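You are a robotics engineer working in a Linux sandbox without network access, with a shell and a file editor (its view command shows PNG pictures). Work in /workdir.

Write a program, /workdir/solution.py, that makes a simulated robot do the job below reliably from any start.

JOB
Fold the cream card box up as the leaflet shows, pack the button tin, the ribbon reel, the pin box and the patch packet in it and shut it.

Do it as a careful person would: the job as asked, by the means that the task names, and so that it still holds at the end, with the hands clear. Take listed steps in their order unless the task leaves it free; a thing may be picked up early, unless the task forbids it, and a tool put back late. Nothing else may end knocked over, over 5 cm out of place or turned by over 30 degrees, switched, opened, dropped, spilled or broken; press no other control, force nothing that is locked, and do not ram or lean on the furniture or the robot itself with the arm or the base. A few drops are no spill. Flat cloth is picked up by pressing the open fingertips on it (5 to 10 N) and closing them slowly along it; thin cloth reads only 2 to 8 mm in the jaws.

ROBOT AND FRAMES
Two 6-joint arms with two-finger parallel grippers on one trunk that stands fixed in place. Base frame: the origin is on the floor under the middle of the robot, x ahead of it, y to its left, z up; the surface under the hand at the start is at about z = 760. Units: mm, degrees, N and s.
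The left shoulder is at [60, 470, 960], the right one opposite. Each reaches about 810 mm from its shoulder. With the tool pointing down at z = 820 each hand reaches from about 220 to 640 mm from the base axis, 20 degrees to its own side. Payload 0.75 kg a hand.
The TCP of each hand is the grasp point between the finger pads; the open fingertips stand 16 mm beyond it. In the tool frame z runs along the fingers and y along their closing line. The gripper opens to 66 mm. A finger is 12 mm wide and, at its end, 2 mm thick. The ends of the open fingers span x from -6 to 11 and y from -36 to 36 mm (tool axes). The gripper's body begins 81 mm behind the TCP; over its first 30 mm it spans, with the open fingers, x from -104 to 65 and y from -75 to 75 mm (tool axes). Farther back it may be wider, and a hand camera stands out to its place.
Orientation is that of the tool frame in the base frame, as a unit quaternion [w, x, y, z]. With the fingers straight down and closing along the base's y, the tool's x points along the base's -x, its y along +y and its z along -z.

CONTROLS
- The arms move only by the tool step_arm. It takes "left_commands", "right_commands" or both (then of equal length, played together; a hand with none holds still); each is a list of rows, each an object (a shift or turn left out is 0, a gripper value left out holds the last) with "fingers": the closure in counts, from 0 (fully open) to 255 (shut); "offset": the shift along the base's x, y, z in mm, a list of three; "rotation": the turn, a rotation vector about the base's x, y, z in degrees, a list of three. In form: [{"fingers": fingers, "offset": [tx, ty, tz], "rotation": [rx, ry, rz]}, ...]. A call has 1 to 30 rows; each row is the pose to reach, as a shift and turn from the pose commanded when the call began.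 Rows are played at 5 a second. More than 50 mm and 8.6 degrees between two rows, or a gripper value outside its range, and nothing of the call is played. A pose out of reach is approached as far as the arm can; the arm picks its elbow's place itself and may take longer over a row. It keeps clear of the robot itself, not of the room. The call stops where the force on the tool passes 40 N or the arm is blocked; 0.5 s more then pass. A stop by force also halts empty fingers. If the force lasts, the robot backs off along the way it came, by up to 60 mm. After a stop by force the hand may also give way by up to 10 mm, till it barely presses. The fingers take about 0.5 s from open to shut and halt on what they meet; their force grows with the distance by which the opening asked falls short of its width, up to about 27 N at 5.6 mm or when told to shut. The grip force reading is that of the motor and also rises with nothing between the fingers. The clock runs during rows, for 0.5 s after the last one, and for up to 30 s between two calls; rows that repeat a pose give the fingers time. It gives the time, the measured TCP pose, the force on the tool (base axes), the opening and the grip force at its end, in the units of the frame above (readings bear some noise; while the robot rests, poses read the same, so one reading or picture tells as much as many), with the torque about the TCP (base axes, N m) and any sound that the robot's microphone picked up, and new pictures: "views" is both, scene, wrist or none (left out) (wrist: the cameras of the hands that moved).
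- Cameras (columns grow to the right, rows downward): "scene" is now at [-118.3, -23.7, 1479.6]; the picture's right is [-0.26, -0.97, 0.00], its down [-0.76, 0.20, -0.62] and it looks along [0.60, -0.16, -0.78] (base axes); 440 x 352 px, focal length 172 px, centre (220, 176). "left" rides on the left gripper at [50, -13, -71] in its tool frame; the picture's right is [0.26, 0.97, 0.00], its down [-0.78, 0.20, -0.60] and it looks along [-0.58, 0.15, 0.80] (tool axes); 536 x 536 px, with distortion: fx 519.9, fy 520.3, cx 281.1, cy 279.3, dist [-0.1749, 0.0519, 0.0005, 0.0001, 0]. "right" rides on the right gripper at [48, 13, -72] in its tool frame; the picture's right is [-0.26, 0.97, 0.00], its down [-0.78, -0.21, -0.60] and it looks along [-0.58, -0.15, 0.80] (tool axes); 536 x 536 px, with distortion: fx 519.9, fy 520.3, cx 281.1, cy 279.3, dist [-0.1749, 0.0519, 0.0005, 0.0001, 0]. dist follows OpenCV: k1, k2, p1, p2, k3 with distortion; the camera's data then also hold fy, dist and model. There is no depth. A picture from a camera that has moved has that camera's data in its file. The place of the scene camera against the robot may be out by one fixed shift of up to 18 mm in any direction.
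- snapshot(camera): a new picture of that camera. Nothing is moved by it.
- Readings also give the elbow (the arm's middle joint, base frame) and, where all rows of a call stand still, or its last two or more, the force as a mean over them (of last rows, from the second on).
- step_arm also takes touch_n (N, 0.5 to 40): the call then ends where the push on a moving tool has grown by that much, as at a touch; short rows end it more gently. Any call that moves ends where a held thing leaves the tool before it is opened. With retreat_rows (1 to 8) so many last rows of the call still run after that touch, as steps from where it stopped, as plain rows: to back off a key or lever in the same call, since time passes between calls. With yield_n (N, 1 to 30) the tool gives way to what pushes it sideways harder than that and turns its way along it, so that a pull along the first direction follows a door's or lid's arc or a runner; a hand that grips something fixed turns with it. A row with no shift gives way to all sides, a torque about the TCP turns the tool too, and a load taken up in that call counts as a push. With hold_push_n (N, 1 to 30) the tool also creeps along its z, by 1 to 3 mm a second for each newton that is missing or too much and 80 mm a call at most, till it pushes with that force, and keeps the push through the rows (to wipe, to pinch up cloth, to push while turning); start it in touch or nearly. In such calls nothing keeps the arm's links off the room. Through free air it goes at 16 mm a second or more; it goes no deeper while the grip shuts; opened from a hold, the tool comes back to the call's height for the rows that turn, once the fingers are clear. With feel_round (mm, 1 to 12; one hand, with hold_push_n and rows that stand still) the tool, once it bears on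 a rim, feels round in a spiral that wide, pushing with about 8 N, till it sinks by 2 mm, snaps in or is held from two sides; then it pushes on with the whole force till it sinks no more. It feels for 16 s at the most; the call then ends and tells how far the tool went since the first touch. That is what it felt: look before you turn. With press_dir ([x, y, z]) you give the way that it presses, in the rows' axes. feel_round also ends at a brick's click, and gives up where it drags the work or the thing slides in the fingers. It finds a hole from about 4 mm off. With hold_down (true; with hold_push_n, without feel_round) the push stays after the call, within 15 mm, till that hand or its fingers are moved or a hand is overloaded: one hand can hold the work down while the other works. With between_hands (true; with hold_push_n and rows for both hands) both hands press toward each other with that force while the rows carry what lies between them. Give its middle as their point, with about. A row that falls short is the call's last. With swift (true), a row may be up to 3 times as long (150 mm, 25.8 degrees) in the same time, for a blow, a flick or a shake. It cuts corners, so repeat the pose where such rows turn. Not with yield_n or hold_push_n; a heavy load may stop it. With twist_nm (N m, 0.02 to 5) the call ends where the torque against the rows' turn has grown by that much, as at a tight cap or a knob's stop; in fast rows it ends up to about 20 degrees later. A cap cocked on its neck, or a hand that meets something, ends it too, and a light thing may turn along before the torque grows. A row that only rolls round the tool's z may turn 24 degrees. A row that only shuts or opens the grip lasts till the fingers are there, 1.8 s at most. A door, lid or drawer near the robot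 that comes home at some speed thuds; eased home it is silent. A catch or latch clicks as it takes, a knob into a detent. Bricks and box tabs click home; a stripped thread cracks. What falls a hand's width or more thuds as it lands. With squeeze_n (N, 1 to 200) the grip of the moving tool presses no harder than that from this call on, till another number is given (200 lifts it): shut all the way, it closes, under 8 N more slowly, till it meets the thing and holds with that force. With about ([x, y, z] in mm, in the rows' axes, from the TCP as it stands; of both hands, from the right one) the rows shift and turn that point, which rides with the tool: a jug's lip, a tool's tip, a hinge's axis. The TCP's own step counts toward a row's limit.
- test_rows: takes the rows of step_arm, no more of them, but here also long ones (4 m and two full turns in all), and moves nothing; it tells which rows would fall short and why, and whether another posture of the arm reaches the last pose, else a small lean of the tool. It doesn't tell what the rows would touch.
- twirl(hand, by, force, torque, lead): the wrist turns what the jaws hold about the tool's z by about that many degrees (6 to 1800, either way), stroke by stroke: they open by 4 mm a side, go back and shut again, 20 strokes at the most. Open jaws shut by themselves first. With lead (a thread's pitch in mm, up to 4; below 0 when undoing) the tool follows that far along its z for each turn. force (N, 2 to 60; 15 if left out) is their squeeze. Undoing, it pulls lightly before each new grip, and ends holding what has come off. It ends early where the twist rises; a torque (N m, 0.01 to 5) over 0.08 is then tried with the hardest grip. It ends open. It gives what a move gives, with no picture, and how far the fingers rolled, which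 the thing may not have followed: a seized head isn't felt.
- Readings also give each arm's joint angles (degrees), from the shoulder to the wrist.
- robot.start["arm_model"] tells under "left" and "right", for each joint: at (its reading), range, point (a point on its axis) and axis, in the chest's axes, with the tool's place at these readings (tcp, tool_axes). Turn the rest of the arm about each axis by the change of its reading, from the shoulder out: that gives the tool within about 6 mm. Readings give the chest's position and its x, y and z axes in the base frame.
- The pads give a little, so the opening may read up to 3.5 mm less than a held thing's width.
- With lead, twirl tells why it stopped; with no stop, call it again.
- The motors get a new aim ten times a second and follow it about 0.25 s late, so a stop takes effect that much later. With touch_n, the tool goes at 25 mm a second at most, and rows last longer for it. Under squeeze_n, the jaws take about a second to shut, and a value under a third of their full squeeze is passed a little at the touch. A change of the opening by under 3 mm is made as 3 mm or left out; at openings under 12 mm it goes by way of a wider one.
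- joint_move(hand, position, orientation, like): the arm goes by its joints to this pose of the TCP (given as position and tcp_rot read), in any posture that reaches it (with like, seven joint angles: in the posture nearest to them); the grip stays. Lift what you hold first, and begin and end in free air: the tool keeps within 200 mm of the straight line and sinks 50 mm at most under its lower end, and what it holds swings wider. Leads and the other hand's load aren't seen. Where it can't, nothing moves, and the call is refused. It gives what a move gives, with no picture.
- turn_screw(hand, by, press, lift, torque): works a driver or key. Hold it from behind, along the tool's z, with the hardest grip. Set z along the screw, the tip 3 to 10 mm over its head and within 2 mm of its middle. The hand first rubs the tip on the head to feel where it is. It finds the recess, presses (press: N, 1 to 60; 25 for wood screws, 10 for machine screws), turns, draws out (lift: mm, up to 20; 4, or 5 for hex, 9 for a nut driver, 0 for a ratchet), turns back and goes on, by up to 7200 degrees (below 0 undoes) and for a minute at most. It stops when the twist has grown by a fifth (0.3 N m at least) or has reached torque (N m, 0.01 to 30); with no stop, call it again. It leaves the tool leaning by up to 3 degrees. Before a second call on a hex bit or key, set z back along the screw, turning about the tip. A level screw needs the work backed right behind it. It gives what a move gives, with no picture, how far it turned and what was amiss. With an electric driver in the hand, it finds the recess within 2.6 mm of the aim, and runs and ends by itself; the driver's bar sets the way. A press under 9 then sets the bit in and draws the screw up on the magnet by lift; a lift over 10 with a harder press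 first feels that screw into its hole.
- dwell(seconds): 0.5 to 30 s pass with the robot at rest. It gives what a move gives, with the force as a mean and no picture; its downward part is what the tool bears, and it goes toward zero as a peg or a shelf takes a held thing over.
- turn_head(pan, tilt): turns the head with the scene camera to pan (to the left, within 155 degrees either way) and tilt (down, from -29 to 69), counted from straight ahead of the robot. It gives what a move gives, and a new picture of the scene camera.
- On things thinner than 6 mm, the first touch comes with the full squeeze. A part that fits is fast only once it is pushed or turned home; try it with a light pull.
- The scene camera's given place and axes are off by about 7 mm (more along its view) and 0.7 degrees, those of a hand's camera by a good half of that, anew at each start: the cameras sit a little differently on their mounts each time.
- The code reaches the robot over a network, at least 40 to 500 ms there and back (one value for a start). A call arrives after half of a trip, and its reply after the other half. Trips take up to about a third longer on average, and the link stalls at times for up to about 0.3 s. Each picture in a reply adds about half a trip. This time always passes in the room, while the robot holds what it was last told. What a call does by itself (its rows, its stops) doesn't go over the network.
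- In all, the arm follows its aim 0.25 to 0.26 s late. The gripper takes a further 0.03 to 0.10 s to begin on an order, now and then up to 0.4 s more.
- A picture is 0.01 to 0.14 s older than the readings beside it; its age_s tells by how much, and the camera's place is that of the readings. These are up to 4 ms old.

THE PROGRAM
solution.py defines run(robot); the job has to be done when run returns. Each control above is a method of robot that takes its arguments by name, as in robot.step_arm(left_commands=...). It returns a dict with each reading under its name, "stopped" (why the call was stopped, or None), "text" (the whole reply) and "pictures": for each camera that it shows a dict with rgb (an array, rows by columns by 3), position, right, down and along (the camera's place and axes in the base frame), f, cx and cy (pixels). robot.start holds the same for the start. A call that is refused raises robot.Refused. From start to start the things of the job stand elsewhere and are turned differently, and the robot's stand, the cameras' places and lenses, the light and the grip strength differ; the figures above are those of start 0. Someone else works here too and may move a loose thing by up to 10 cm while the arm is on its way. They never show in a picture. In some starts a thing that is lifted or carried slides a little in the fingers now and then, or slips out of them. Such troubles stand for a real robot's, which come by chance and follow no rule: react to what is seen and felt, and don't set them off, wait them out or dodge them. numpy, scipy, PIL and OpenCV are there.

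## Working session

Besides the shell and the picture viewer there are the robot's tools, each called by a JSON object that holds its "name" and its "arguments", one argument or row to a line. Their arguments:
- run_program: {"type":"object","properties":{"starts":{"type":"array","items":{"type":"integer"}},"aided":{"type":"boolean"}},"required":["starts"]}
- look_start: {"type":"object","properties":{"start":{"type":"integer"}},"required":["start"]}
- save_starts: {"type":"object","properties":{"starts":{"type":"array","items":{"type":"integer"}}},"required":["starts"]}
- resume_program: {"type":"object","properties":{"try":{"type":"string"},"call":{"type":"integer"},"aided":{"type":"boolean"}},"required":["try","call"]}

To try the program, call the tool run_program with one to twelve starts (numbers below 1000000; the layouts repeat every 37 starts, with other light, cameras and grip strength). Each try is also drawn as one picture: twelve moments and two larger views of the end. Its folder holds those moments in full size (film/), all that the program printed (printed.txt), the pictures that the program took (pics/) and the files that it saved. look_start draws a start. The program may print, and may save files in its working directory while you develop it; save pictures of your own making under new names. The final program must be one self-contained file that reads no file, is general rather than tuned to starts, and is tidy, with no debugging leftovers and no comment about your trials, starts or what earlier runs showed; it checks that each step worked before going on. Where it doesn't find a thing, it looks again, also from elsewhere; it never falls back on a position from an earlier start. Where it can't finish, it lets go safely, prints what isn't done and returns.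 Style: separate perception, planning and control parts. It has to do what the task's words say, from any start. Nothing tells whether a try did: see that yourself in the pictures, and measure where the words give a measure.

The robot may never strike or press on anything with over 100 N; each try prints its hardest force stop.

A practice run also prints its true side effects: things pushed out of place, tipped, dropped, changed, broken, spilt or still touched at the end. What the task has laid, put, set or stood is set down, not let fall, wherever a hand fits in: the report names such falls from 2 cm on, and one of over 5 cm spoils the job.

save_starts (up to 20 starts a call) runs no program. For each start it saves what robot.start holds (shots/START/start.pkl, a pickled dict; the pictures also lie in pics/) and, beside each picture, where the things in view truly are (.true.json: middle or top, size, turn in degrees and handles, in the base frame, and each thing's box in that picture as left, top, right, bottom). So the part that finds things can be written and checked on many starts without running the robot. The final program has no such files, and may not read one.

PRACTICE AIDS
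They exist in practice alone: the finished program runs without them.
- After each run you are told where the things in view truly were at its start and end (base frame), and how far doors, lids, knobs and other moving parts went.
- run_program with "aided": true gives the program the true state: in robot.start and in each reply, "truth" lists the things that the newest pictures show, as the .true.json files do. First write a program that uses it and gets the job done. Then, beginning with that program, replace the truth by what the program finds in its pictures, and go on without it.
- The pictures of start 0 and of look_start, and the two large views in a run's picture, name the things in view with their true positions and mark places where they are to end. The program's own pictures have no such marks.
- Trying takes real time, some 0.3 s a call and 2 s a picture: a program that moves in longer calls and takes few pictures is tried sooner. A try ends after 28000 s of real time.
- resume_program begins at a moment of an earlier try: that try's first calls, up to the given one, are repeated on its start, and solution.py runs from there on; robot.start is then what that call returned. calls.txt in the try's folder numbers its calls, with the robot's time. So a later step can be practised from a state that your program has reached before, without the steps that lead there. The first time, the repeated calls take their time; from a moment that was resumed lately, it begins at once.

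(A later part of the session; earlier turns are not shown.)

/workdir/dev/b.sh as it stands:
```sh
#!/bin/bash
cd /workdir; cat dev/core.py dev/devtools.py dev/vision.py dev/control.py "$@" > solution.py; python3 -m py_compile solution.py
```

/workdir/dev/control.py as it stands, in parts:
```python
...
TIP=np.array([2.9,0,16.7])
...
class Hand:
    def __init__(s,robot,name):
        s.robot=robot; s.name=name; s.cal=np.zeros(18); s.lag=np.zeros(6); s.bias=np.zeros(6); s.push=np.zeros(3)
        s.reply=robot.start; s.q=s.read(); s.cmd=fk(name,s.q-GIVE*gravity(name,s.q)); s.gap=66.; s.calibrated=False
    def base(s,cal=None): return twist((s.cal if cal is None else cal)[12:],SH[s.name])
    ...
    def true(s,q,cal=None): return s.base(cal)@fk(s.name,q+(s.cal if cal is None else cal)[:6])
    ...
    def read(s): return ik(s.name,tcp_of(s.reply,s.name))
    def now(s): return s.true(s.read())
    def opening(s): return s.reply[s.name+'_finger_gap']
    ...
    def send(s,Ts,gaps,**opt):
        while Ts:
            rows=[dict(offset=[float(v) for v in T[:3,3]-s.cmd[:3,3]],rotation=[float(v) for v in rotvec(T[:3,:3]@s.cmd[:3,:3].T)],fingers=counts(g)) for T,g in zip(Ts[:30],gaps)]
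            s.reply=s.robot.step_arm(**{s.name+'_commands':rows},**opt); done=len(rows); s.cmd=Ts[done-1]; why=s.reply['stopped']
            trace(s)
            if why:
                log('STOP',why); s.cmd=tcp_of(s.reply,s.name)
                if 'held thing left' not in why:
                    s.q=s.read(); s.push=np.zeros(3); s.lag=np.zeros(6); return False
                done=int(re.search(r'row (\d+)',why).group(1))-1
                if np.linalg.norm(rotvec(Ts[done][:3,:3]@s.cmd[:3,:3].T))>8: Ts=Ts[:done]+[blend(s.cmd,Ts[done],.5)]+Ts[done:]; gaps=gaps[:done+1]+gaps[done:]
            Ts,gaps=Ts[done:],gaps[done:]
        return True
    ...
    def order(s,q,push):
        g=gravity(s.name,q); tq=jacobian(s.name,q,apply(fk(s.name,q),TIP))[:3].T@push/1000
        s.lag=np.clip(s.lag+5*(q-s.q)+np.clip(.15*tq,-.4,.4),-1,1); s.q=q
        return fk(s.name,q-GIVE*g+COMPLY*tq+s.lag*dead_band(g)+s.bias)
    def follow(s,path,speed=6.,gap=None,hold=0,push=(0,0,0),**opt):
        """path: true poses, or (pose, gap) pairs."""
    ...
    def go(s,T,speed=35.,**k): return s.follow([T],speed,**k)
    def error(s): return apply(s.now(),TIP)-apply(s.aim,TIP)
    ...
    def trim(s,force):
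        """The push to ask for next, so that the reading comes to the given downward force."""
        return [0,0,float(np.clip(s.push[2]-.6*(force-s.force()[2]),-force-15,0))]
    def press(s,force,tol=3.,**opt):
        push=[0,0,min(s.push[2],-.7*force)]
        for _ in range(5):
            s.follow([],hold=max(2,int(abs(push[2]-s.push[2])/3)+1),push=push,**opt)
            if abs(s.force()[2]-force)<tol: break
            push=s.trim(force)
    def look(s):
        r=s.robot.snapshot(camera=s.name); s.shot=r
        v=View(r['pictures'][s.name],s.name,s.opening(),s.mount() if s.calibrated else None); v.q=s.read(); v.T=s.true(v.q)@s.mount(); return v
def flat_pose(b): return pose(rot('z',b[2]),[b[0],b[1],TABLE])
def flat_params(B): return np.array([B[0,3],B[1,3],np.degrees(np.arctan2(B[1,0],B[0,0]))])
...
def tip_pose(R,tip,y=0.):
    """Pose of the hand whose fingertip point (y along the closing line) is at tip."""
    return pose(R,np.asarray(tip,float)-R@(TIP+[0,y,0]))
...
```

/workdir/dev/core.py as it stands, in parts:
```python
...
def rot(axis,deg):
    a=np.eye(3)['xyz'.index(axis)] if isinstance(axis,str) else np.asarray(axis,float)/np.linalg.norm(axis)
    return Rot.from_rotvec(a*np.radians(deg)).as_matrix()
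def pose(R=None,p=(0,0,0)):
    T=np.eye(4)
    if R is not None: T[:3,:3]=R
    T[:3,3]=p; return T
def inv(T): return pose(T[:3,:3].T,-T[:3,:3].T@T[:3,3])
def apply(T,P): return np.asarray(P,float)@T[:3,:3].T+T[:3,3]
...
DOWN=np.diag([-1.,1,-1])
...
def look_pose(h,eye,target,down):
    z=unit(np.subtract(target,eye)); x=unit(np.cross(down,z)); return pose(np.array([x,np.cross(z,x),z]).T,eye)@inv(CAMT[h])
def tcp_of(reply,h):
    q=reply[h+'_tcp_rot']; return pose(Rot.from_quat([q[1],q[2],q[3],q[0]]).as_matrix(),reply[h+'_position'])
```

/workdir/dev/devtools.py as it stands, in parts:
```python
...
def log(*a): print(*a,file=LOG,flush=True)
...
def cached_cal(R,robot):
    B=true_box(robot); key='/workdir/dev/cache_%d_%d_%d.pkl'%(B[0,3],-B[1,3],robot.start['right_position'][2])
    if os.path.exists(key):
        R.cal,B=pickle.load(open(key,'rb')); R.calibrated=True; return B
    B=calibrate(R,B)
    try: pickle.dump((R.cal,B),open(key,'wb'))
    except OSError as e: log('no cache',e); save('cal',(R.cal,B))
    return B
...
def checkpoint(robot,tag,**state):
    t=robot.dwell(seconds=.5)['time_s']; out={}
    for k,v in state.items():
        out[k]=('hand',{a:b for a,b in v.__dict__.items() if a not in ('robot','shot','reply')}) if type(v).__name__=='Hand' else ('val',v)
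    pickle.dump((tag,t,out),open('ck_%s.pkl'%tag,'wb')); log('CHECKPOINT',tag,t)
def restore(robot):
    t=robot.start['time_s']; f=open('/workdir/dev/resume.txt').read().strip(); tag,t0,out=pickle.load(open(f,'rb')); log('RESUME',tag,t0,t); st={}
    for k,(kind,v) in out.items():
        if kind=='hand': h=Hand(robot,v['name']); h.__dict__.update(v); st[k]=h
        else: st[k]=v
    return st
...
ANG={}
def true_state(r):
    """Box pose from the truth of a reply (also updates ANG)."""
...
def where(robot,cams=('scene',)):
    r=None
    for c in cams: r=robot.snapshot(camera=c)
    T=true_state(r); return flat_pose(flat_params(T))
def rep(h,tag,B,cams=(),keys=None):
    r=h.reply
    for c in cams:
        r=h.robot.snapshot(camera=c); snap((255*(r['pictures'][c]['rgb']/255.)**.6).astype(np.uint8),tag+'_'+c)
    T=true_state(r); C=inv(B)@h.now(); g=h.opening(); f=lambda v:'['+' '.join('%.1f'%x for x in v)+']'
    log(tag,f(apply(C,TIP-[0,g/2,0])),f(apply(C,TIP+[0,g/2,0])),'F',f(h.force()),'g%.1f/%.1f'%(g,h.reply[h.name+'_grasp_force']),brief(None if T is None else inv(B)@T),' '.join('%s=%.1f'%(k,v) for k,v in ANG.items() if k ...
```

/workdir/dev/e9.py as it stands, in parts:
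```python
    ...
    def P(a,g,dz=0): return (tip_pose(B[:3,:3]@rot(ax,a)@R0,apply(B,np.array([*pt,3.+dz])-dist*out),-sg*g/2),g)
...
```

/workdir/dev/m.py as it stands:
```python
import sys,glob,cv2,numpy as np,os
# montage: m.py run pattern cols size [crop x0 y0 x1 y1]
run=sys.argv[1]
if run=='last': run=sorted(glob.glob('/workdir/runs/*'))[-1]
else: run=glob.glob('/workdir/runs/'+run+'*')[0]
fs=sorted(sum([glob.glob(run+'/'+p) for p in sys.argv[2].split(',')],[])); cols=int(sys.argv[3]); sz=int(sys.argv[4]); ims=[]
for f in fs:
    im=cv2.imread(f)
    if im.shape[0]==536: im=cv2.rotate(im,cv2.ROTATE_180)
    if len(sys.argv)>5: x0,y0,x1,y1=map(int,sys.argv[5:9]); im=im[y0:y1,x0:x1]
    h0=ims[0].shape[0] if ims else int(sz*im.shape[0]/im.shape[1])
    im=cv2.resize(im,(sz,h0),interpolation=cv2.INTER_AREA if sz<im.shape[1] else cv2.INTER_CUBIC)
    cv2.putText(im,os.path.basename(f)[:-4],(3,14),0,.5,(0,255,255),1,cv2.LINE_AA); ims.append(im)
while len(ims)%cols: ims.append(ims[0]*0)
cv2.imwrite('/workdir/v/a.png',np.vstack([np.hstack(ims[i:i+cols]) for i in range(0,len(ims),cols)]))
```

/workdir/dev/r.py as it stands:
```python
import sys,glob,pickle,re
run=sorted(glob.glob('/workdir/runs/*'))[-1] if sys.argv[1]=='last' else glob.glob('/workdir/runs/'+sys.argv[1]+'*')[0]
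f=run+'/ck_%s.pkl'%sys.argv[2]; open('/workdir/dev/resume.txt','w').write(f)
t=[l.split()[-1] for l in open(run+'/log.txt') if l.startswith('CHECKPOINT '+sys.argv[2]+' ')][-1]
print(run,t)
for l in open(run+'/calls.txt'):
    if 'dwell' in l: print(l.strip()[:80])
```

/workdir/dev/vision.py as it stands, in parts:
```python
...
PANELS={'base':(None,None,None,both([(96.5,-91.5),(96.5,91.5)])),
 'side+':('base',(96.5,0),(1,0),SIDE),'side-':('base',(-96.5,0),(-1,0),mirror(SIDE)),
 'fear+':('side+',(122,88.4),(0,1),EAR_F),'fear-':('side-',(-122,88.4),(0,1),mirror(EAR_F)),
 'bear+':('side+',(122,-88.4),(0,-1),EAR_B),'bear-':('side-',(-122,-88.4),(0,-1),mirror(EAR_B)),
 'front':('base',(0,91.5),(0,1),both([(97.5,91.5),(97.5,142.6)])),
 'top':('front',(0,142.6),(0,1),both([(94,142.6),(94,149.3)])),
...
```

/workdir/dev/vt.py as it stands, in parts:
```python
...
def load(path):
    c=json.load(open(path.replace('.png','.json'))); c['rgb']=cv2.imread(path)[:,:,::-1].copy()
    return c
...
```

View /workdir/v/a.png

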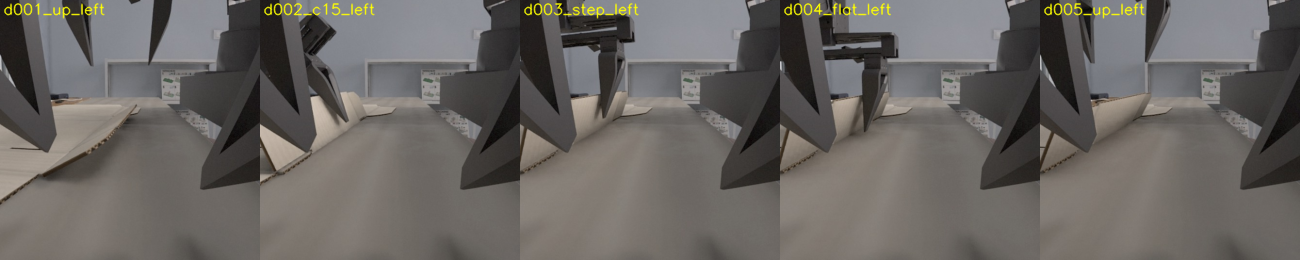

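```bash
cd /workdir; python3 - <<'EOF'
s=open('dev/control.py').read()
s=s.replace("log('STOP',why); s.cmd=tcp_of(s.reply,s.name)","log('STOP',why[:60]); s.cmd=tcp_of(s.reply,s.name); s.synced=False")
s=s.replace("s.calibrated=False","s.calibrated=False; s.synced=False")
s=s.replace("    def look(s):","""    def sync(s):
        if getattr(s,'synced',False): return
        T=s.order(s.q,s.push); x,y,z,w=Rot.from_matrix(T[:3,:3]).as_quat(); t=s.reply['time_s']
        s.reply=s.robot.joint_move(hand=s.name,position=[float(v) for v in T[:3,3]],orientation=[float(v) for v in (w,x,y,z)],like=s.reply[s.name+'_joint angles'])
        s.cmd=T; s.synced=True; log('sync',s.reply['time_s']-t,s.error())
    def look(s):""")
open('dev/control.py','w').write(s)
EOF
cat > dev/fold.py <<'EOF'
class Crease:
    """A crease of a panel that lies on the table, as a plane frame: u runs outward from it, z up."""
    def __init__(s,B,name,along=0.,width=None,flip=False):
        _,p,d,poly=PANELS[name]; s.out=B[:3,:3]@[*d,0]; s.axis=np.cross(s.out,[0,0,1])
        s.origin=apply(B,[*p,0])+along*s.axis; s.width=width or max((np.array(poly)-p)@d)
        s.R=B[:3,:3]@rot('z',(90 if d[0] else 0)+(180 if flip else 0))@DOWN; s.sign=np.sign(s.R[:,1]@s.out)
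    def at(s,tilt,gap,u,z,finger):
        return tip_pose(rot(s.axis,tilt)@s.R,s.origin+u*s.out+[0,0,z],finger*s.sign*gap/2)
    def inner(s,tilt,gap,u,z): return s.at(tilt,gap,u,z,-1),gap
    def outer(s,tilt,gap,u,z): return s.at(tilt,gap,u,z,1),gap
    def face(s,angle,r):
        a=np.radians(angle); return np.array([r*np.cos(a)+1.5*np.sin(a),1.5+r*np.sin(a)-1.5*np.cos(a)])
def shut(w): return w[0],0
def pinch_up(hand,c,angle,B=None,K=None,top=28):
    d=min(8,62-c.width) if c.width>48 else 14; g0=d+c.width*np.cos(np.radians(angle)); P=lambda a,g,dz=0:c.inner(a,g,-d,3+dz)
    hand.follow([P(-2.5,66,70)],30); hand.sync(); hand.follow([P(-2.5,66,6)],6); hand.follow([P(-2.5,66),P(-2.5,g0+2)],1.5); hand.press(18); rep(hand,'push',B,(),K)
    hand.follow([shut(P(-2.5,g0))],5,gap=0,hold=4,push=hand.push,squeeze_n=9); rep(hand,'sq',B,(),K)
    for a in (top/2,top):
        g=hand.opening(); hand.follow([shut(P(a,g-1))],6,push=hand.trim(19),squeeze_n=9 if a<15 else 7); rep(hand,'a%d'%a,B,(),K)
    g=hand.opening(); hand.follow([(P(a,g,4)[0],min(g+8,66))],3,hold=2); hand.follow([(P(a,g,20)[0],66),P(0,66,70)],12)
def roll_over(hand,c,angle,B=None,K=None):
    e=c.face(angle,c.width); z0=max(0,e[1]-15); h=e[1]-z0; t0=-2.5 if z0<3 else 0
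    def W(th,t):
        psi=np.radians(th-t); a=np.radians(t); g=float(np.clip((h-3*np.cos(psi))/np.tan(psi)+3*np.sin(psi)-.12*h,3,c.width+6))
        o=c.face(th,c.width)-h*np.array([-np.sin(a),np.cos(a)])-.12*h*np.array([np.cos(a),np.sin(a)])
        return c.outer(t,g,*o)
    T,g=W(angle,t0); o=e-[.12*h,h]; wide=min(66,g+14)
    hand.follow([c.outer(t0,wide,o[0]+7,70)],30); hand.sync(); hand.follow([c.outer(t0,wide,o[0]+7,o[1]+6)],6); hand.follow([c.outer(t0,wide,o[0]+7,o[1]),c.outer(t0,g+3,o[0]+1,o[1])],2,push=[0,0,-4 if z0<3 else 0]); rep(hand,'land',B,(),K)
    hand.follow([(T,0)],5,gap=0,hold=3,push=hand.push,squeeze_n=8); rep(hand,'sq',B,(),K)
    tilt=lambda th:t0+(48-t0)*(th-angle)/(132-angle)
    for a0,a1,sq in ((angle,35,8),(35,55,10),(55,80,14),(80,105,20),(105,132,24)):
        if a1<=angle: continue
        hand.follow([shut(W(th,tilt(th))) for th in np.linspace(max(a0,angle),a1,7)[1:]],8,push=[0,0,-5],squeeze_n=sq); rep(hand,'r%d'%a1,B,(),K)
    r=c.width-h; F=lambda th,t,g:c.outer(t,g,*c.face(th,r))
    hand.follow([F(135,42,14),F(140,30,28),F(146,16,45)],6,gap=3,push=[0,0,-6]); rep(hand,'open',B,(),K)
    for th in (155,165,175):
        hand.follow([F(th,(175-th)*.3-2,60)],4,hold=1,push=[0,0,-6]); rep(hand,'f%d'%th,B,(),K)
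    hand.press(15); rep(hand,'flat',B,('left',),K)
    hand.follow([F(150,0,66),F(120,0,66),c.outer(0,66,8,45),c.outer(0,66,20,75)],7)
EOF
cat > dev/e6.py <<'EOF'
def run(robot):
    R=Hand(robot,'right'); L=Hand(robot,'left')
    B=cached_cal(R,robot); OFF=B@inv(flat_pose(flat_params(true_state(robot.start))))
    L.go(look_pose('left',apply(B,[-90,330,90]),apply(B,[-60,0,20]),[0,0,1]))
    for name in ('side-',):
        K=[name]
        for it in range(3):
            B=OFF@where(robot); log('---',name)
            if ANG.get(name,0)>10: break
            pinch_up(R,Crease(B,name),ANG.get(name,0),B,K); rep(R,'up',B,('right',),K)
        checkpoint(robot,'half',R=R,L=L,OFF=OFF)
        B=OFF@where(robot); roll_over(R,Crease(B,name),ANG[name],B,K); rep(R,'up',B,('left',),K); log(R.error())
    checkpoint(robot,'side',R=R,L=L,OFF=OFF)
EOF
dev/b.sh dev/fold.py dev/e6.py
```

```text
(no output)
```

{"name": "run_program", "arguments": {
  "starts": [19],
  "aided": true
}}

```text
start 19: the program ran to its end; ended at 65 s after 36 calls; force stops 0; side effects: none; picture: runs/020_start19/film.png
truly, at the start (base frame, mm): cream card box middle [395.0, -300.0, 761.0], turned 180.0 degrees; button tin middle [425.0, 136.0, 774.0], turned -106.0 degrees; cream card box inside top [395.0, -302.0, 763.0], turned 180.0 degrees; ribbon reel middle [319.0, 77.0, 774.0], turned -106.0 degrees; pin box middle [402.0, 53.0, 773.0], turned -106.0 degrees; patch packet middle [342.0, 160.0, 774.0], turned -106.0 degrees; cream card box left side middle [517.0, -300.0, 761.0], turned to -0.0 degrees (shut 90.0, open 0.0); cream card box front wall middle [395.0, -183.0, 761.0], turned to -0.0 degrees (shut 90.0, open 0.0); cream card box back wall middle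 [395.0, -418.0, 761.0], turned to -0.0 degrees (shut 90.0, open 0.0); cream card box left front ear middle [517.0, -183.0, 761.0], turned to -0.0 degrees (shut 90.0, open 0.0); cream card box wall top middle [395.0, -154.0, 761.0], turned to 0.0 degrees (shut 90.0, open 0.0); cream card box left back ear middle [517.0, -417.0, 761.0], turned to 0.0 degrees (shut 90.0, open 0.0); cream card box right side middle [273.0, -300.0, 761.0], turned to 0.0 degrees (shut 90.0, open 0.0); leaflet middle [673.0, -370.0, 893.0], turned -97.0 degrees; cream card box inner wall middle [395.0, -126.0, 761.0], turned to 0.0 degrees (shut 90.0, open 0.0); wooden tray middle [372.0, 107.0, 766.0], turned -106.0 degrees
truly, at the end (base frame, mm): cream card box middle [395.0, -300.0, 762.0], turned -180.0 degrees; button tin middle [425.0, 136.0, 774.0], turned -106.0 degrees; cream card box inside top [395.0, -301.0, 763.0], turned -180.0 degrees; ribbon reel middle [319.0, 77.0, 774.0], turned -106.0 degrees; pin box middle [402.0, 53.0, 773.0], turned -106.0 degrees; patch packet middle [342.0, 160.0, 774.0], turned -106.0 degrees; cream card box right side middle [273.0, -300.0, 766.0], turned to 10.2 degrees (shut 90.0, open 0.0); cream card box inner wall middle [394.0, -125.0, 762.0], turned to -0.0 degrees (shut 90.0, open 0.0); cream card box wall top middle [394.0, -154.0, 762.0], turned to -0.0 degrees (shut 90.0, open 0.0); cream card box right front ear middle [272.0, -183.0, 766.0], turned to 0.0 degrees (shut 90.0, open 0.0); cream card box right back ear middle [273.0, -417.0, 766.0], turned to 0.0 degrees (shut 90.0, open 0.0); cream card box front wall middle [394.0, -182.0, 762.0], turned to 0.5 degrees (shut 90.0, open 0.0); cream card box back wall middle [395.0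, -417.0, 762.0], turned to -0.0 degrees (shut 90.0, open 0.0); wooden tray middle [372.0, 107.0, 766.0], turned -106.0 degrees; cream card box left side middle [517.0, -299.0, 762.0], turned to 0.0 degrees (shut 90.0, open 0.0); cream card box left front ear middle [516.0, -182.0, 762.0], turned to 0.0 degrees (shut 90.0, open 0.0)
truly, parts that move: cream card box left side turns from 90 (shut) to 0 (open) degrees: -0 at the start, -0 to -0 on the way, 0 at the end; cream card box front wall turns from 90 (shut) to 0 (open) degrees: -0 at the start, -0 to 0.6 on the way, 0.5 at the end; cream card box back wall turns from 90 (shut) to 0 (open) degrees: -0 at the start, -0 to 1.2 on the way, -0 at the end; cream card box left front ear turns from 90 (shut) to 0 (open) degrees: -0 at the start, -0 to -0 on the way, 0 at the end; cream card box wall top turns from 90 (shut) to 0 (open) degrees: 0 at the start, 0 to 0 on the way, -0 at the end; cream card box left back ear turns from 90 (shut) to 0 (open) degrees: 0 at the start, 0 to 0 on the way, 0 at the end; cream card box right side turns from 90 (shut) to 0 (open) degrees: 0 at the start, 0 to 34.4 on the way, 10.2 at the end; cream card box inner wall turns from 90 (shut) to 0 (open) degrees: 0 at the start, 0 to 0 on the way, -0 at the end
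```

```bash
cd /workdir; cat $(ls -d runs/* | tail -1)/log.txt; python3 dev/m.py last 'd*_left.jpg' 5 300
```

```text
--- side-
sync 0.9000000000000004 [1.3 1.  0.2]
push [-89.3 -1.2 1.6] [-150.1 -1.5 -0.9] F [-1.8 0.9 16.6] g60.8/0.1 (-4.7 3.4 -0.1|0.2 -0.1 0.5) 
sq [-90.1 -1.2 1.7] [-146.9 -1.5 -0.7] F [2.0 2.5 13.1] g56.9/9.1 (-4.9 3.3 -0.1|0.2 0.2 0.5) 
a14 [-90.2 -0.8 1.6] [-144.5 -1.2 15.1] F [-4.7 -2.3 19.1] g56.0/6.4 (-5.0 3.4 0.1|0.1 -0.1 0.5) side-=18.8
a28 [-90.6 -0.9 2.2] [-138.7 -1.2 27.9] F [-3.9 -1.7 19.7] g54.5/7.1 (-4.9 3.4 0.1|0.2 -0.1 0.5) side-=34.4
up [-88.5 0.8 73.3] [-154.6 0.9 73.2] F [1.5 1.9 -0.3] g66.1/0.1 (-2.4 3.1 0.4|-0.0 -0.2 0.2) side-=12.3
--- side-
CHECKPOINT half 26.9
land [-111.9 -1.3 1.8] [-148.4 -1.3 0.1] F [0.0 -1.8 8.8] g36.5/7.1 (-6.6 4.3 6.3|0.0 -3.8 0.9) side-=3.7
sq [-111.8 -1.3 1.7] [-148.3 -1.3 -0.0] F [-0.9 -1.2 14.1] g36.5/7.0 (-6.6 4.3 6.2|0.0 -3.9 0.9) side-=3.7
r35 [-125.9 -1.6 13.8] [-141.3 -1.6 15.8] F [-2.4 -1.8 0.1] g15.5/0.1 (-6.8 4.5 0.3|-0.1 -0.2 1.0) side-=10.2
r55 [-124.8 -1.5 27.7] [-124.8 -1.5 27.7] F [-3.0 -0.9 0.6] g0.0/25.5 (-6.8 4.5 0.3|-0.1 -0.2 1.0) side-=10.2
r80 [-108.7 -1.7 36.3] [-108.7 -1.7 36.3] F [-2.3 -1.2 0.7] g0.0/25.7 (-6.8 4.5 0.3|-0.1 -0.1 1.0) side-=10.2
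r105 [-88.9 -1.4 36.9] [-88.9 -1.4 36.9] F [-3.1 -0.7 0.8] g0.0/25.6 (-6.8 4.5 0.2|-0.1 -0.1 1.0) side-=10.2
r132 [-70.9 -0.8 27.3] [-70.9 -0.8 27.3] F [-2.2 -0.5 1.2] g0.0/26.0 (-6.8 4.5 0.2|-0.1 -0.1 1.0) side-=10.2
open [-21.9 -1.0 10.2] [-65.4 -0.9 23.0] F [2.3 0.0 -2.3] g45.4/0.0 (-6.8 4.5 0.2|-0.1 -0.1 1.0) side-=10.2
f155 [-3.3 -1.5 11.1] [-63.6 -1.6 15.7] F [2.1 1.9 -1.2] g60.5/0.1 (-6.8 4.5 0.2|-0.1 -0.1 1.0) side-=10.2
f165 [0.2 -0.6 9.3] [-60.2 -0.7 11.0] F [3.4 0.5 -0.6] g60.5/0.1 (-6.8 4.5 0.2|-0.1 -0.1 1.0) side-=10.2
f175 [1.4 -1.1 4.8] [-59.1 -1.5 3.3] F [2.9 1.7 -1.8] g60.5/0.2 (-6.8 4.5 0.2|-0.1 -0.1 1.0) side-=10.2
flat [-1.0 -2.5 2.9] [-61.3 -2.7 1.6] F [1.8 0.3 17.8] g60.3/0.1 (-6.8 4.5 -0.0|0.1 -0.1 1.0) side-=10.2
up [-49.9 0.7 74.8] [-116.0 0.7 74.9] F [2.7 1.2 -1.5] g66.1/0.0 (-7.7 4.4 0.3|-0.1 -0.1 1.0) side-=10.2
[ 0.6  0.7 -0.1]
CHECKPOINT side 64.5
```

```bash
cd /workdir; python3 dev/r.py last half; python3 - <<'EOF'
s=open('dev/fold.py').read()
s=s.replace("(h-3*np.cos(psi))","(h+3*np.cos(psi))")
s=s.replace("wide=min(66,g+14)","wide=min(66,g+11)")
open('dev/fold.py','w').write(s)
EOF
cat > dev/e9.py <<'EOF'
def run(robot):
    st=restore(robot); R,L,OFF=st['R'],st['L'],st['OFF']; name='side-'; K=[name]
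    B=OFF@where(robot); roll_over(R,Crease(B,name),ANG[name],B,K); rep(R,'up',B,('left',),K); log(R.error())
    checkpoint(robot,'side',R=R,L=L,OFF=OFF)
EOF
dev/b.sh dev/fold.py dev/e9.py
```

```text
/workdir/runs/020_start19 26.9
16 26.9 s dwell
36 64.5 s dwell
```

{"name": "resume_program", "arguments": {
  "try": "020_start19",
  "call": 16,
  "aided": true
}}

```text
start 19: the program ran to its end; ended at 66 s after 24 calls; force stops 0; side effects: none; picture: runs/021_start19/film.png
truly, at the start (base frame, mm): cream card box middle [395.0, -300.0, 761.0], turned 180.0 degrees; button tin middle [425.0, 136.0, 774.0], turned -106.0 degrees; cream card box inside top [395.0, -302.0, 763.0], turned 180.0 degrees; ribbon reel middle [319.0, 77.0, 774.0], turned -106.0 degrees; pin box middle [402.0, 53.0, 773.0], turned -106.0 degrees; patch packet middle [342.0, 160.0, 774.0], turned -106.0 degrees; cream card box left side middle [517.0, -300.0, 761.0], turned to -0.0 degrees (shut 90.0, open 0.0); cream card box front wall middle [395.0, -183.0, 761.0], turned to -0.0 degrees (shut 90.0, open 0.0); cream card box back wall middle [395.0, -418.0, 761.0], turned to -0.0 degrees (shut 90.0, open 0.0); cream card box left front ear middle [517.0, -183.0, 761.0], turned to -0.0 degrees (shut 90.0, open 0.0); cream card box wall top middle [395.0, -154.0, 761.0], turned to 0.0 degrees (shut 90.0, open 0.0); cream card box left back ear middle [517.0, -417.0, 761.0], turned to 0.0 degrees (shut 90.0, open 0.0); cream card box right side middle [273.0, -300.0, 761.0], turned to 0.0 degrees (shut 90.0, open 0.0); leaflet middle [673.0, -370.0, 893.0], turned -97.0 degrees; cream card box inner wall middle [395.0, -126.0, 761.0], turned to 0.0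 degrees (shut 90.0, open 0.0); wooden tray middle [372.0, 107.0, 766.0], turned -106.0 degrees
truly, at the end (base frame, mm): cream card box middle [441.0, -302.0, 762.0], turned 175.0 degrees; button tin middle [425.0, 136.0, 774.0], turned -106.0 degrees; cream card box inside top [441.0, -304.0, 763.0], turned 175.0 degrees; ribbon reel middle [319.0, 77.0, 774.0], turned -106.0 degrees; pin box middle [402.0, 53.0, 773.0], turned -106.0 degrees; patch packet middle [342.0, 160.0, 774.0], turned -106.0 degrees; cream card box right side middle [333.0, -293.0, 784.0], turned to 63.2 degrees (shut 90.0, open 0.0); cream card box right front ear middle [344.0, -176.0, 784.0], turned to 0.0 degrees (shut 90.0, open 0.0); cream card box right back ear middle [324.0, -409.0, 784.0], turned to 0.0 degrees (shut 90.0, open 0.0); cream card box inner wall middle [456.0, -128.0, 762.0], turned to 0.0 degrees (shut 90.0, open 0.0); cream card box wall top middle [454.0, -157.0, 762.0], turned to 0.0 degrees (shut 90.0, open 0.0); wooden tray middle [372.0, 107.0, 766.0], turned -106.0 degrees; cream card box front wall middle [451.0, -185.0, 762.0], turned to 0.0 degrees (shut 90.0, open 0.0); cream card box back wall middle [431.0, -419.0, 762.0], turned to -0.1 degrees (shut 90.0, open 0.0); cream card box right lid wing middle [310.0, -525.0, 762.0], turned to 0.0 degrees (shut 90.0, open 0.0); cream card box left side middle [563.0, -313.0, 762.0], turned to 0.6 degrees (shut 90.0, open 0.0)
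truly, parts that move: cream card box left side turns from 90 (shut) to 0 (open) degrees: -0 at the start, -0 to 1.8 on the way, 0.6 at the end; cream card box front wall turns from 90 (shut) to 0 (open) degrees: -0 at the start, -0 to -0 on the way, 0 at the end; cream card box back wall turns from 90 (shut) to 0 (open) degrees: -0 at the start, -0.1 to 0.3 on the way, -0.1 at the end; cream card box left front ear turns from 90 (shut) to 0 (open) degrees: -0 at the start, -0 to -0 on the way, 0 at the end; cream card box wall top turns from 90 (shut) to 0 (open) degrees: 0 at the start, 0 to 0 on the way, 0 at the end; cream card box left back ear turns from 90 (shut) to 0 (open) degrees: 0 at the start, 0 to 0.2 on the way, 0.2 at the end; cream card box right side turns from 90 (shut) to 0 (open) degrees: 0 at the start, 0 to 127.5 on the way, 63.2 at the end; cream card box inner wall turns from 90 (shut) to 0 (open) degrees: 0 at the start, 0 to 0 on the way, 0 at the end
```

```bash
cd /workdir; cat $(ls -d runs/* | tail -1)/log.txt; python3 dev/m.py last 'd*_left.jpg' 5 300
```

```text
RESUME half 26.9 26.9
land [-93.2 -0.2 1.3] [-148.7 -0.5 -1.0] F [-3.9 -1.6 9.0] g55.6/0.0 (-5.8 3.4 -0.1|0.2 -0.0 0.5) side-=12.3
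sq [-96.3 -0.2 1.7] [-143.4 -0.4 -0.4] F [-1.8 -0.2 6.3] g47.2/7.1 (-3.9 3.1 0.1|0.1 -0.2 0.4) side-=12.9
STOP stopped in row 4 (right hand): the held thing left the tool;
r35 [-110.1 0.4 15.0] [-141.6 0.4 18.8] F [-1.3 -0.6 0.9] g31.7/5.0 (-4.6 3.3 3.4|0.0 1.5 0.2) side-=27.2
r55 [-105.5 1.2 26.6] [-132.8 1.2 34.0] F [-2.4 -0.9 0.2] g28.3/8.6 (0.4 3.7 7.4|0.0 3.4 -0.1) side-=35.7
r80 [-93.6 2.0 33.8] [-115.1 2.0 44.2] F [-2.2 -0.6 2.0] g23.9/10.2 (11.4 3.5 7.5|0.0 3.7 -0.4) side-=49.7
r105 [-82.0 1.5 37.2] [-88.3 1.5 41.8] F [-3.1 -2.0 1.2] g7.9/18.1 (5.2 4.5 0.2|0.1 0.1 0.2) side-=96.0
r132 [-66.2 1.3 29.9] [-68.6 1.4 32.6] F [-1.9 -1.1 2.1] g3.6/18.2 (1.8 4.7 0.2|0.0 0.0 0.4) side-=127.5
open [-20.6 3.0 13.6] [-63.8 3.1 26.1] F [1.9 2.2 0.7] g45.0/1.4 (33.4 2.5 0.0|0.1 -0.0 -2.9) side-=91.0
f155 [-1.4 2.8 15.3] [-61.2 2.4 19.7] F [1.5 1.3 -0.7] g59.9/0.4 (35.1 2.4 0.1|0.1 -0.0 -3.3) side-=86.1
f165 [1.2 2.7 12.3] [-58.7 2.7 13.2] F [1.1 2.5 -0.3] g59.9/0.7 (37.1 2.3 0.3|0.0 -0.0 -3.6) side-=84.3
f175 [2.7 2.1 8.9] [-57.2 1.9 6.7] F [1.7 1.4 0.3] g59.9/0.4 (38.4 2.4 0.3|0.0 -0.1 -3.8) side-=81.7
flat [-2.0 -1.3 1.3] [-61.9 -1.4 0.0] F [-0.2 1.0 14.9] g59.9/0.9 (38.4 2.3 -0.1|0.1 -0.1 -3.8) side-=76.1
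up [-48.1 2.7 78.6] [-112.4 3.1 77.9] F [2.2 1.6 -2.0] g64.3/0.0 (38.9 2.4 0.3|0.0 -0.1 -4.1) side-=63.2
[3.3 2.9 3.3]
CHECKPOINT side 65.9
```

```bash
cd /workdir; cat >> dev/fold.py <<'EOF'
def crease_down(hand,c,angle,B=None,K=None,d=38,flat=True):
    P=lambda t,g,dz=0:c.inner(t,g,-d,3+dz)
    hand.follow([P(2,66,70)],30); hand.sync(); hand.follow([P(2,66,6)],8); hand.follow([P(2,66)],2); hand.press(16); rep(hand,'push',B,(),K)
    for t,g in ((15,60),(30,52),(40,44),(42,36),(38,27),(30,20)):
        hand.follow([P(t,g)],6,push=hand.trim(16),squeeze_n=20); rep(hand,'c%d'%g,B,(),K)
    u,z=-d+20*np.cos(np.radians(30)),3+20*np.sin(np.radians(30))
    if flat:
        hand.follow([c.outer(20,28,u-1,z-1),c.outer(10,40,u-2,z-2),c.outer(0,55,u-3,z-3)],5,push=[0,0,-8]); rep(hand,'step',B,(),K)
        for z in (7,5,3):
            hand.follow([c.outer(-3,55,u-3,z)],2,hold=1,push=[0,0,-8]); rep(hand,'f%d'%z,B,(),K)
        hand.press(20); rep(hand,'flat',B,('left',),K)
    F=lambda th:c.outer(0,66,*c.face(th,26))
    hand.follow([F(150),F(120),c.outer(0,66,10,30),c.outer(0,66,20,75)],6)
EOF
cat > dev/e9.py <<'EOF'
def run(robot):
    st=restore(robot); R,L,OFF=st['R'],st['L'],st['OFF']; name='side-'; K=[name]
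    B=OFF@where(robot); crease_down(R,Crease(B,name),ANG[name],B,K); rep(R,'up',B,('left',),K); log(R.error())
    checkpoint(robot,'side',R=R,L=L,OFF=OFF)
EOF
dev/b.sh dev/fold.py dev/e9.py; python3 dev/r.py last side
```

```text
/workdir/runs/021_start19 65.9
16 26.9 s dwell
40 65.9 s dwell
```

{"name": "resume_program", "arguments": {
  "try": "021_start19",
  "call": 40,
  "aided": true
}}

```text
start 19: the program ran to its end; ended at 102 s after 25 calls; force stops 0; side effects: none; picture: runs/022_start19/film.png
truly, at the start (base frame, mm): cream card box middle [395.0, -300.0, 761.0], turned 180.0 degrees; button tin middle [425.0, 136.0, 774.0], turned -106.0 degrees; cream card box inside top [395.0, -302.0, 763.0], turned 180.0 degrees; ribbon reel middle [319.0, 77.0, 774.0], turned -106.0 degrees; pin box middle [402.0, 53.0, 773.0], turned -106.0 degrees; patch packet middle [342.0, 160.0, 774.0], turned -106.0 degrees; cream card box left side middle [517.0, -300.0, 761.0], turned to -0.0 degrees (shut 90.0, open 0.0); cream card box front wall middle [395.0, -183.0, 761.0], turned to -0.0 degrees (shut 90.0, open 0.0); cream card box back wall middle [395.0, -418.0, 761.0], turned to -0.0 degrees (shut 90.0, open 0.0); cream card box left front ear middle [517.0, -183.0, 761.0], turned to -0.0 degrees (shut 90.0, open 0.0); cream card box wall top middle [395.0, -154.0, 761.0], turned to 0.0 degrees (shut 90.0, open 0.0); cream card box left back ear middle [517.0, -417.0, 761.0], turned to 0.0 degrees (shut 90.0, open 0.0); cream card box right side middle [273.0, -300.0, 761.0], turned to 0.0 degrees (shut 90.0, open 0.0); leaflet middle [673.0, -370.0, 893.0], turned -97.0 degrees; cream card box inner wall middle [395.0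, -126.0, 761.0], turned to 0.0 degrees (shut 90.0, open 0.0); wooden tray middle [372.0, 107.0, 766.0], turned -106.0 degrees
truly, at the end (base frame, mm): cream card box middle [455.0, -304.0, 762.0], turned 174.0 degrees; button tin middle [425.0, 136.0, 774.0], turned -106.0 degrees; cream card box inside top [455.0, -306.0, 763.0], turned 174.0 degrees; ribbon reel middle [319.0, 77.0, 774.0], turned -106.0 degrees; pin box middle [402.0, 53.0, 773.0], turned -106.0 degrees; patch packet middle [342.0, 160.0, 774.0], turned -106.0 degrees; cream card box right side middle [357.0, -293.0, 787.0], turned to 86.9 degrees (shut 90.0, open 0.0); cream card box right front ear middle [365.0, -176.0, 787.0], turned to -9.6 degrees (shut 90.0, open 0.0); cream card box right back ear middle [340.0, -408.0, 787.0], turned to -9.8 degrees (shut 90.0, open 0.0); cream card box front wall middle [467.0, -187.0, 762.0], turned to 0.0 degrees (shut 90.0, open 0.0); cream card box back wall middle [442.0, -421.0, 762.0], turned to -0.1 degrees (shut 90.0, open 0.0); cream card box inner wall middle [474.0, -130.0, 762.0], turned to 0.0 degrees (shut 90.0, open 0.0); wooden tray middle [372.0, 107.0, 766.0], turned -106.0 degrees; cream card box wall top middle [471.0, -159.0, 761.0], turned to 0.0 degrees (shut 90.0, open 0.0); cream card box left side middle [576.0, -317.0, 762.0], turned to 0.4 degrees (shut 90.0, open 0.0); cream card box right lid wing middle [318.0, -523.0, 762.0], turned to 0.0 degrees (shut 90.0, open 0.0)
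truly, parts that move: cream card box left side turns from 90 (shut) to 0 (open) degrees: -0 at the start, -0 to 1.8 on the way, 0.4 at the end; cream card box front wall turns from 90 (shut) to 0 (open) degrees: -0 at the start, -0 to -0 on the way, 0 at the end; cream card box back wall turns from 90 (shut) to 0 (open) degrees: -0 at the start, -0.1 to 0.3 on the way, -0.1 at the end; cream card box left front ear turns from 90 (shut) to 0 (open) degrees: -0 at the start, -0 to -0 on the way, 0 at the end; cream card box wall top turns from 90 (shut) to 0 (open) degrees: 0 at the start, 0 to 0 on the way, 0 at the end; cream card box left back ear turns from 90 (shut) to 0 (open) degrees: 0 at the start, 0 to 0 on the way, 0 at the end; cream card box right side turns from 90 (shut) to 0 (open) degrees: 0 at the start, 0 to 146.7 on the way, 86.9 at the end; cream card box inner wall turns from 90 (shut) to 0 (open) degrees: 0 at the start, 0 to 0 on the way, 0 at the end
```

```bash
cd /workdir; cat $(ls -d runs/* | tail -1)/log.txt; python3 dev/m.py last 'd*_left.jpg' 2 400
```

```text
RESUME side 65.9 65.9
sync 0.9000000000000057 [1.1 1.3 0.9]
push [-59.4 -1.0 1.6] [-123.4 -0.8 4.0] F [-0.1 -0.2 13.8] g64.1/0.1 (-5.2 3.4 -0.0|0.1 -0.1 0.5) side-=63.2
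c60 [-59.8 -0.6 1.7] [-117.6 -0.6 17.4] F [-3.2 -2.2 13.1] g59.9/0.0 (-5.2 3.4 0.0|0.1 -0.0 0.5) side-=73.4
c52 [-60.4 -0.5 2.1] [-104.4 -0.6 27.6] F [-3.2 -1.5 14.8] g50.8/0.0 (-5.2 3.4 0.0|0.1 -0.0 0.5) side-=95.0
c44 [-60.8 -0.4 2.5] [-93.7 -0.3 30.2] F [-5.3 -1.8 16.0] g43.0/0.1 (-5.3 3.3 0.0|0.1 -0.1 0.5) side-=109.7
c36 [-61.9 -0.3 2.5] [-87.9 -0.3 26.4] F [-7.0 -2.7 18.4] g35.3/0.1 (-5.3 3.4 0.0|0.1 -0.0 0.5) side-=118.5
c27 [-62.0 0.3 2.7] [-83.0 0.3 19.4] F [-1.0 -0.3 7.5] g26.8/0.0 (-4.4 3.5 0.0|0.1 -0.1 0.4) side-=127.6
c20 [-60.0 0.4 4.9] [-79.3 0.4 16.1] F [-1.6 -0.1 16.5] g22.3/6.3 (-4.3 3.4 0.0|0.1 -0.1 0.4) side-=137.5
step [-21.3 2.9 12.5] [-77.3 2.6 13.1] F [-2.9 1.1 11.0] g56.0/2.9 (1.4 4.0 0.0|0.1 -0.0 -0.7) side-=136.2
f7 [-20.2 3.0 14.9] [-76.3 2.4 12.2] F [-5.3 -1.7 19.4] g56.2/3.6 (1.5 4.0 0.1|0.1 -0.1 -0.7) side-=138.8
f5 [-19.7 2.8 15.0] [-75.7 2.2 11.9] F [-8.0 -3.0 32.9] g56.0/3.4 (1.6 4.1 0.1|0.1 -0.1 -0.8) side-=141.4
f3 [-19.4 2.8 14.7] [-75.3 2.3 11.4] F [-7.9 -3.4 31.5] g56.0/2.9 (1.6 4.0 0.2|0.1 -0.0 -0.7) side-=143.8
flat [-19.1 2.9 13.9] [-75.0 2.5 10.6] F [-7.8 -3.1 25.1] g56.0/2.6 (1.5 4.0 0.2|0.1 -0.0 -0.8) side-=146.7
up [-52.2 -0.6 73.6] [-118.3 -0.4 73.9] F [-0.3 0.2 -2.6] g66.1/0.0 (8.6 3.0 0.3|-0.1 -0.1 -0.8) side-=86.9
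[-1.8 -0.3 -1.3]
CHECKPOINT side 101.5
```

```bash
cd /workdir; cat > dev/t2.py <<'EOF'
import json,glob,numpy as np,collections
exec(open('/workdir/dev/core.py').read())
names=collections.Counter()
for s in range(37):
    th={}
    for f in glob.glob('/workdir/shots/%d/pics/*.true.json'%s):
        for t in json.load(open(f))['things']: th[t['name']]=t
    names.update(n for n in th if not n.startswith('cream'))
    b=th['cream card box']; yaw=(b['yaw'])%360-180
    B=pose(rot('z',yaw),[*b['centre'][:2],760]); tr=th.get('wooden tray'); lf=th.get('leaflet')
    d=np.linalg.norm(apply(B,[-60,185,0])[:2]-[60,470]); dr=max(np.linalg.norm(apply(B,p)[:2]-[60,-470]) for p in ([122,120,0],[122,0,0],[0,170,0]))
    o='%2d box %d %d %3d dL %d dR %d'%(s,*B[:2,3],yaw,d,dr)
    if tr:
        T=pose(rot('z',tr['yaw']),tr['centre']); C=apply(inv(B)@T,[[95,95,0],[95,-95,0],[-95,95,0],[-95,-95,0]])
        o+=' tray %d %d gap %d'%(*tr['centre'][:2],C[:,1].min()-201)
    if lf:
        T=pose(rot('z',lf['yaw']),lf['centre']); C=apply(inv(B)@T,[[210,-96.5,0],[-210,-96.5,0]]); o+=' leaf '+str(C[:,:2].round().astype(int).tolist())
    print(o)
print(names)
EOF
python3 dev/t2.py
```

```text
 0 box 397 -302  -6 dL 653 dR 545 tray 362 93 gap 83
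 1 box 403 -307   3 dL 655 dR 542 tray 353 92 gap 73
 2 box 455 -252   2 dL 631 dR 616 tray 417 123 gap 73
 3 box 382 -309   2 dL 648 dR 524 tray 360 114 gap 90
 4 box 403 -257   9 dL 609 dR 566 tray 389 135 gap 66
 5 box 445 -250   0 dL 625 dR 610 tray 378 128 gap 77
 6 box 479 -407 -12 dL 791 dR 584 tray 460 33 gap 95
 7 box 445 -350   0 dL 713 dR 560 tray 441 72 gap 102
 8 box 501 -303   2 dL 699 dR 630 tray 458 88 gap 65
 9 box 495 -400   0 dL 780 dR 588 tray 428 16 gap 103
10 box 394 -154 -11 dL 531 dR 629 tray 399 209 gap 38
11 box 392 -350  16 dL 695 dR 495 tray 434 87 gap 107
12 box 510 -403   1 dL 790 dR 600 tray 472 28 gap 97
13 box 461 -402  10 dL 765 dR 541 tray 435 25 gap 101
14 box 347 -204   5 dL 538 dR 561 tray 385 135 gap 35
15 box 423 -255   3 dL 617 dR 587 tray 385 75 gap 27
16 box 377 -151   1 dL 505 dR 620 tray 379 208 gap 40
17 box 392 -303  -6 dL 651 dR 540 tray 381 83 gap 70
18 box 416 -153  21 dL 526 dR 636 tray 408 181 gap 4
19 box 395 -300   0 dL 646 dR 541 tray 372 107 gap 88 leaf [[157, -267], [208, 150]]
20 box 435 -357   0 dL 715 dR 548 tray 378 67 gap 115
21 box 445 -350   0 dL 713 dR 560 tray 437 78 gap 122
22 box 450 -258  -2 dL 637 dR 611 tray 418 93 gap 47
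23 box 445 -350   0 dL 713 dR 560 tray 425 88 gap 121
24 box 434 -304   2 dL 666 dR 570 tray 425 136 gap 134
25 box 401 -251 -14 dL 620 dR 576 tray 427 146 gap 56
26 box 434 -355   7 dL 711 dR 541 tray 407 -4 gap 28
27 box 405 -202  -2 dL 565 dR 607 tray 354 136 gap 26
28 box 445 -250   0 dL 625 dR 610 tray 401 130 gap 52
29 box 426 -354   1 dL 708 dR 541 tray 402 64 gap 107
30 box 459 -405  -7 dL 773 dR 560 tray 459 30 gap 108
31 box 367 -157   2 dL 505 dR 609
32 box 423 -250  -6 dL 620 dR 594
33 box 445 -350   0 dL 713 dR 560 tray 414 36 gap 57
34 box 474 -204 -11 dL 619 dR 663 tray 420 154 gap 27
35 box 399 -254  22 dL 613 dR 552 tray 406 98 gap -8
36 box 389 -302  -6 dL 649 dR 538 tray 350 118 gap 108
Counter({'button tin': 37, 'ribbon reel': 37, 'pin box': 37, 'patch packet': 37, 'wooden tray': 35, 'blue shorts': 15, 'handwritten list': 2, 'leaflet': 1})
```

```bash
cd /workdir; cat > dev/fold.py <<'EOF'
class Crease:
    """A crease of a panel that lies on the table, as a plane frame: u runs outward from it, z up."""
    def __init__(s,B,name,along=0.,width=None,flip=False):
        _,p,d,poly=PANELS[name]; s.out=B[:3,:3]@[*d,0]; s.axis=np.cross(s.out,[0,0,1])
        s.origin=apply(B,[*p,0])+along*s.axis; s.width=width or max((np.array(poly)-p)@d)
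        s.R=B[:3,:3]@rot('z',(90 if d[0] else 0)+(180 if flip else 0))@DOWN; s.sign=np.sign(s.R[:,1]@s.out)
    def at(s,tilt,gap,u,z,finger):
        return tip_pose(rot(s.axis,tilt)@s.R,s.origin+u*s.out+[0,0,z],finger*s.sign*gap/2)
    def inner(s,tilt,gap,u,z): return s.at(tilt,gap,u,z,-1),gap
    def outer(s,tilt,gap,u,z): return s.at(tilt,gap,u,z,1),gap
    def face(s,angle,r):
        a=np.radians(angle); return np.array([r*np.cos(a)+1.5*np.sin(a),1.5+r*np.sin(a)-1.5*np.cos(a)])
    def tip(s,hand,finger):
        p=apply(hand.now(),TIP+[0,finger*s.sign*hand.opening()/2,0])-s.origin; return np.array([p@s.out,p[2]])
def shut(w): return w[0],0
def rest_after(angle): return max(0,.6*(angle-14))
DBG=dict(B=None,K=None)
def note(hand,tag,cams=()): rep(hand,tag,DBG['B'],cams,DBG['K'])
def land(hand,w,above=70):
    T,g=w; up=lambda dz:(pose(None,[0,0,dz])@T,g)
    hand.follow([up(above)],30); hand.sync(); hand.follow([up(7)],10); hand.follow([up(0)],2)
def pinch_up(hand,c,angle,top=30):
    """Ends with the inner finger still on the card; gives the angle that the panel keeps, or None."""
    d=7 if c.width>48 else 10; P=lambda a,g,dz=0:c.inner(a,g,-d,3+dz)
    g0=d+c.width*np.cos(np.radians(angle)); land(hand,P(-2.5,min(66,g0+9))); hand.follow([P(-2.5,g0+2)],1.5); hand.press(19); note(hand,'push')
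    hand.follow([shut(P(-2.5,g0))],5,gap=0,hold=4,push=hand.push,squeeze_n=9); note(hand,'sq')
    for a in (top/2,top):
        hand.follow([shut(P(a,hand.opening()-1))],7,push=hand.trim(20),squeeze_n=9 if a<=15 else 7); note(hand,'a%d'%a)
        if hand.opening()<c.width-6: break
    g=hand.opening(); held=g>=c.width-6; wide=min(66,g0+9)
    hand.follow([P(a,min(g+6,66)),P(a,wide)],3,gap=g,hold=1,push=[0,0,-8])
    if not held: hand.follow([P(a,wide,15),P(0,wide,70)],12); return None
    hand.follow([P(-2.5,wide)],10,push=[0,0,-8]); note(hand,'back')
    return max(angle,rest_after(top+6+angle))
def roll_over(hand,c,angle,top=130,landed=False):
    e=c.face(angle,c.width); z0=max(-.5,e[1]-15); h=e[1]-z0; t0=-2.5 if z0<3 else 0
    def W(th,t):
        psi=np.radians(th-t); a=np.radians(t); g=float(np.clip((h+3*np.cos(psi))/np.tan(psi)+3*np.sin(psi)-.12*h,3,c.width+6))
        o=c.face(th,c.width)-h*np.array([-np.sin(a),np.cos(a)])-.12*h*np.array([np.cos(a),np.sin(a)])
        return c.outer(t,g,*o)
    T,g=W(angle,t0); o=e-[.12*h,h]
    if not landed: land(hand,c.outer(t0,min(66,g+11),o[0]+7,o[1]))
    hand.follow([c.outer(t0,g+3,o[0]+1,o[1])],2,push=[0,0,-8 if z0<3 else 0])
    hand.follow([(T,0)],5,gap=0,hold=3,push=hand.push,squeeze_n=10); note(hand,'sq')
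    tilt=lambda th:t0+(top-84-t0)*(th-angle)/(top-angle)
    for a0,a1,sq in ((angle,30,13),(30,55,18),(55,90,22),(90,top,26)):
        if a1<=angle: continue
        hand.follow([shut(W(th,tilt(th))) for th in np.linspace(max(a0,angle),a1,8)[1:]],8,push=[0,0,-6],squeeze_n=sq); note(hand,'r%d'%a1)
    r=c.width-h; th=rest_after(top)
    hand.follow([shut(W(a,a-84)) for a in np.linspace(top,th+8,8)[1:]],10); note(hand,'ret')
    T=hand.aim; hand.follow([(T,24)],gap=24,hold=2); hand.follow([T@pose(None,[0,0,-25]),pose(None,[0,0,45])@T@pose(None,[0,0,-25])],12)
def crease_down(hand,c,angle,top=160):
    d=c.width-13; P=lambda t,g:c.inner(t,g,-d,3)
    land(hand,P(2,66)); hand.press(16); note(hand,'push')
    def at(th):
        r=np.interp(th,[60,90,120,180],[.55,.6,.55,.45])*c.width; v=c.face(th,r)-[-d,2]; return np.degrees(np.arctan2(v[1],v[0])),np.linalg.norm(v)
    hand.follow([P(15,58)],6,push=hand.push,squeeze_n=20)
    for ths in ((85,95,105),(115,125,135),(142,150),(155,160)):
        hand.follow([P(*at(th)) for th in ths],6,push=hand.trim(16)); note(hand,'c%d'%ths[-1])
    u,z=c.face(160,.48*c.width)
    hand.follow([c.outer(8,25,u,z),c.outer(0,40,u,z),c.outer(-3,55,u,z-1)],5,push=[0,0,-8]); note(hand,'step')
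    for z in (6,3):
        hand.follow([c.outer(-3,55,u-1,z)],2,hold=1,push=[0,0,-8]); note(hand,'f%d'%z)
    hand.press(20); note(hand,'flat',('left',))
    F=lambda th:c.outer(0,66,*c.face(th,22))
    hand.follow([F(150),F(120),c.outer(0,66,10,30),c.outer(0,66,20,75)],6)
EOF
cat > dev/e6.py <<'EOF'
def run(robot):
    R=Hand(robot,'right'); L=Hand(robot,'left')
    B=cached_cal(R,robot); OFF=B@inv(flat_pose(flat_params(true_state(robot.start))))
    L.go(look_pose('left',apply(B,[-90,330,130]),apply(B,[-60,-100,20]),[0,0,1]))
    for name in ('wing-',):
        DBG['K']=[name]
        for it in range(3):
            DBG['B']=B=OFF@where(robot,('scene','right')); log('---',name); c=Crease(B,name,along=0)
            a=pinch_up(R,c,ANG.get(name,0)); note(R,'p',('right',))
            if a: break
        roll_over(R,c,a,landed=True); note(R,'up',('right',))
        checkpoint(robot,'half',R=R,L=L,OFF=OFF)
        DBG['B']=B=OFF@where(robot,('scene','right')); crease_down(R,Crease(B,name),ANG[name]); note(R,'up',('right',))
    checkpoint(robot,'side',R=R,L=L,OFF=OFF)
EOF
dev/b.sh dev/fold.py dev/e6.py
```

```text
(no output)
```

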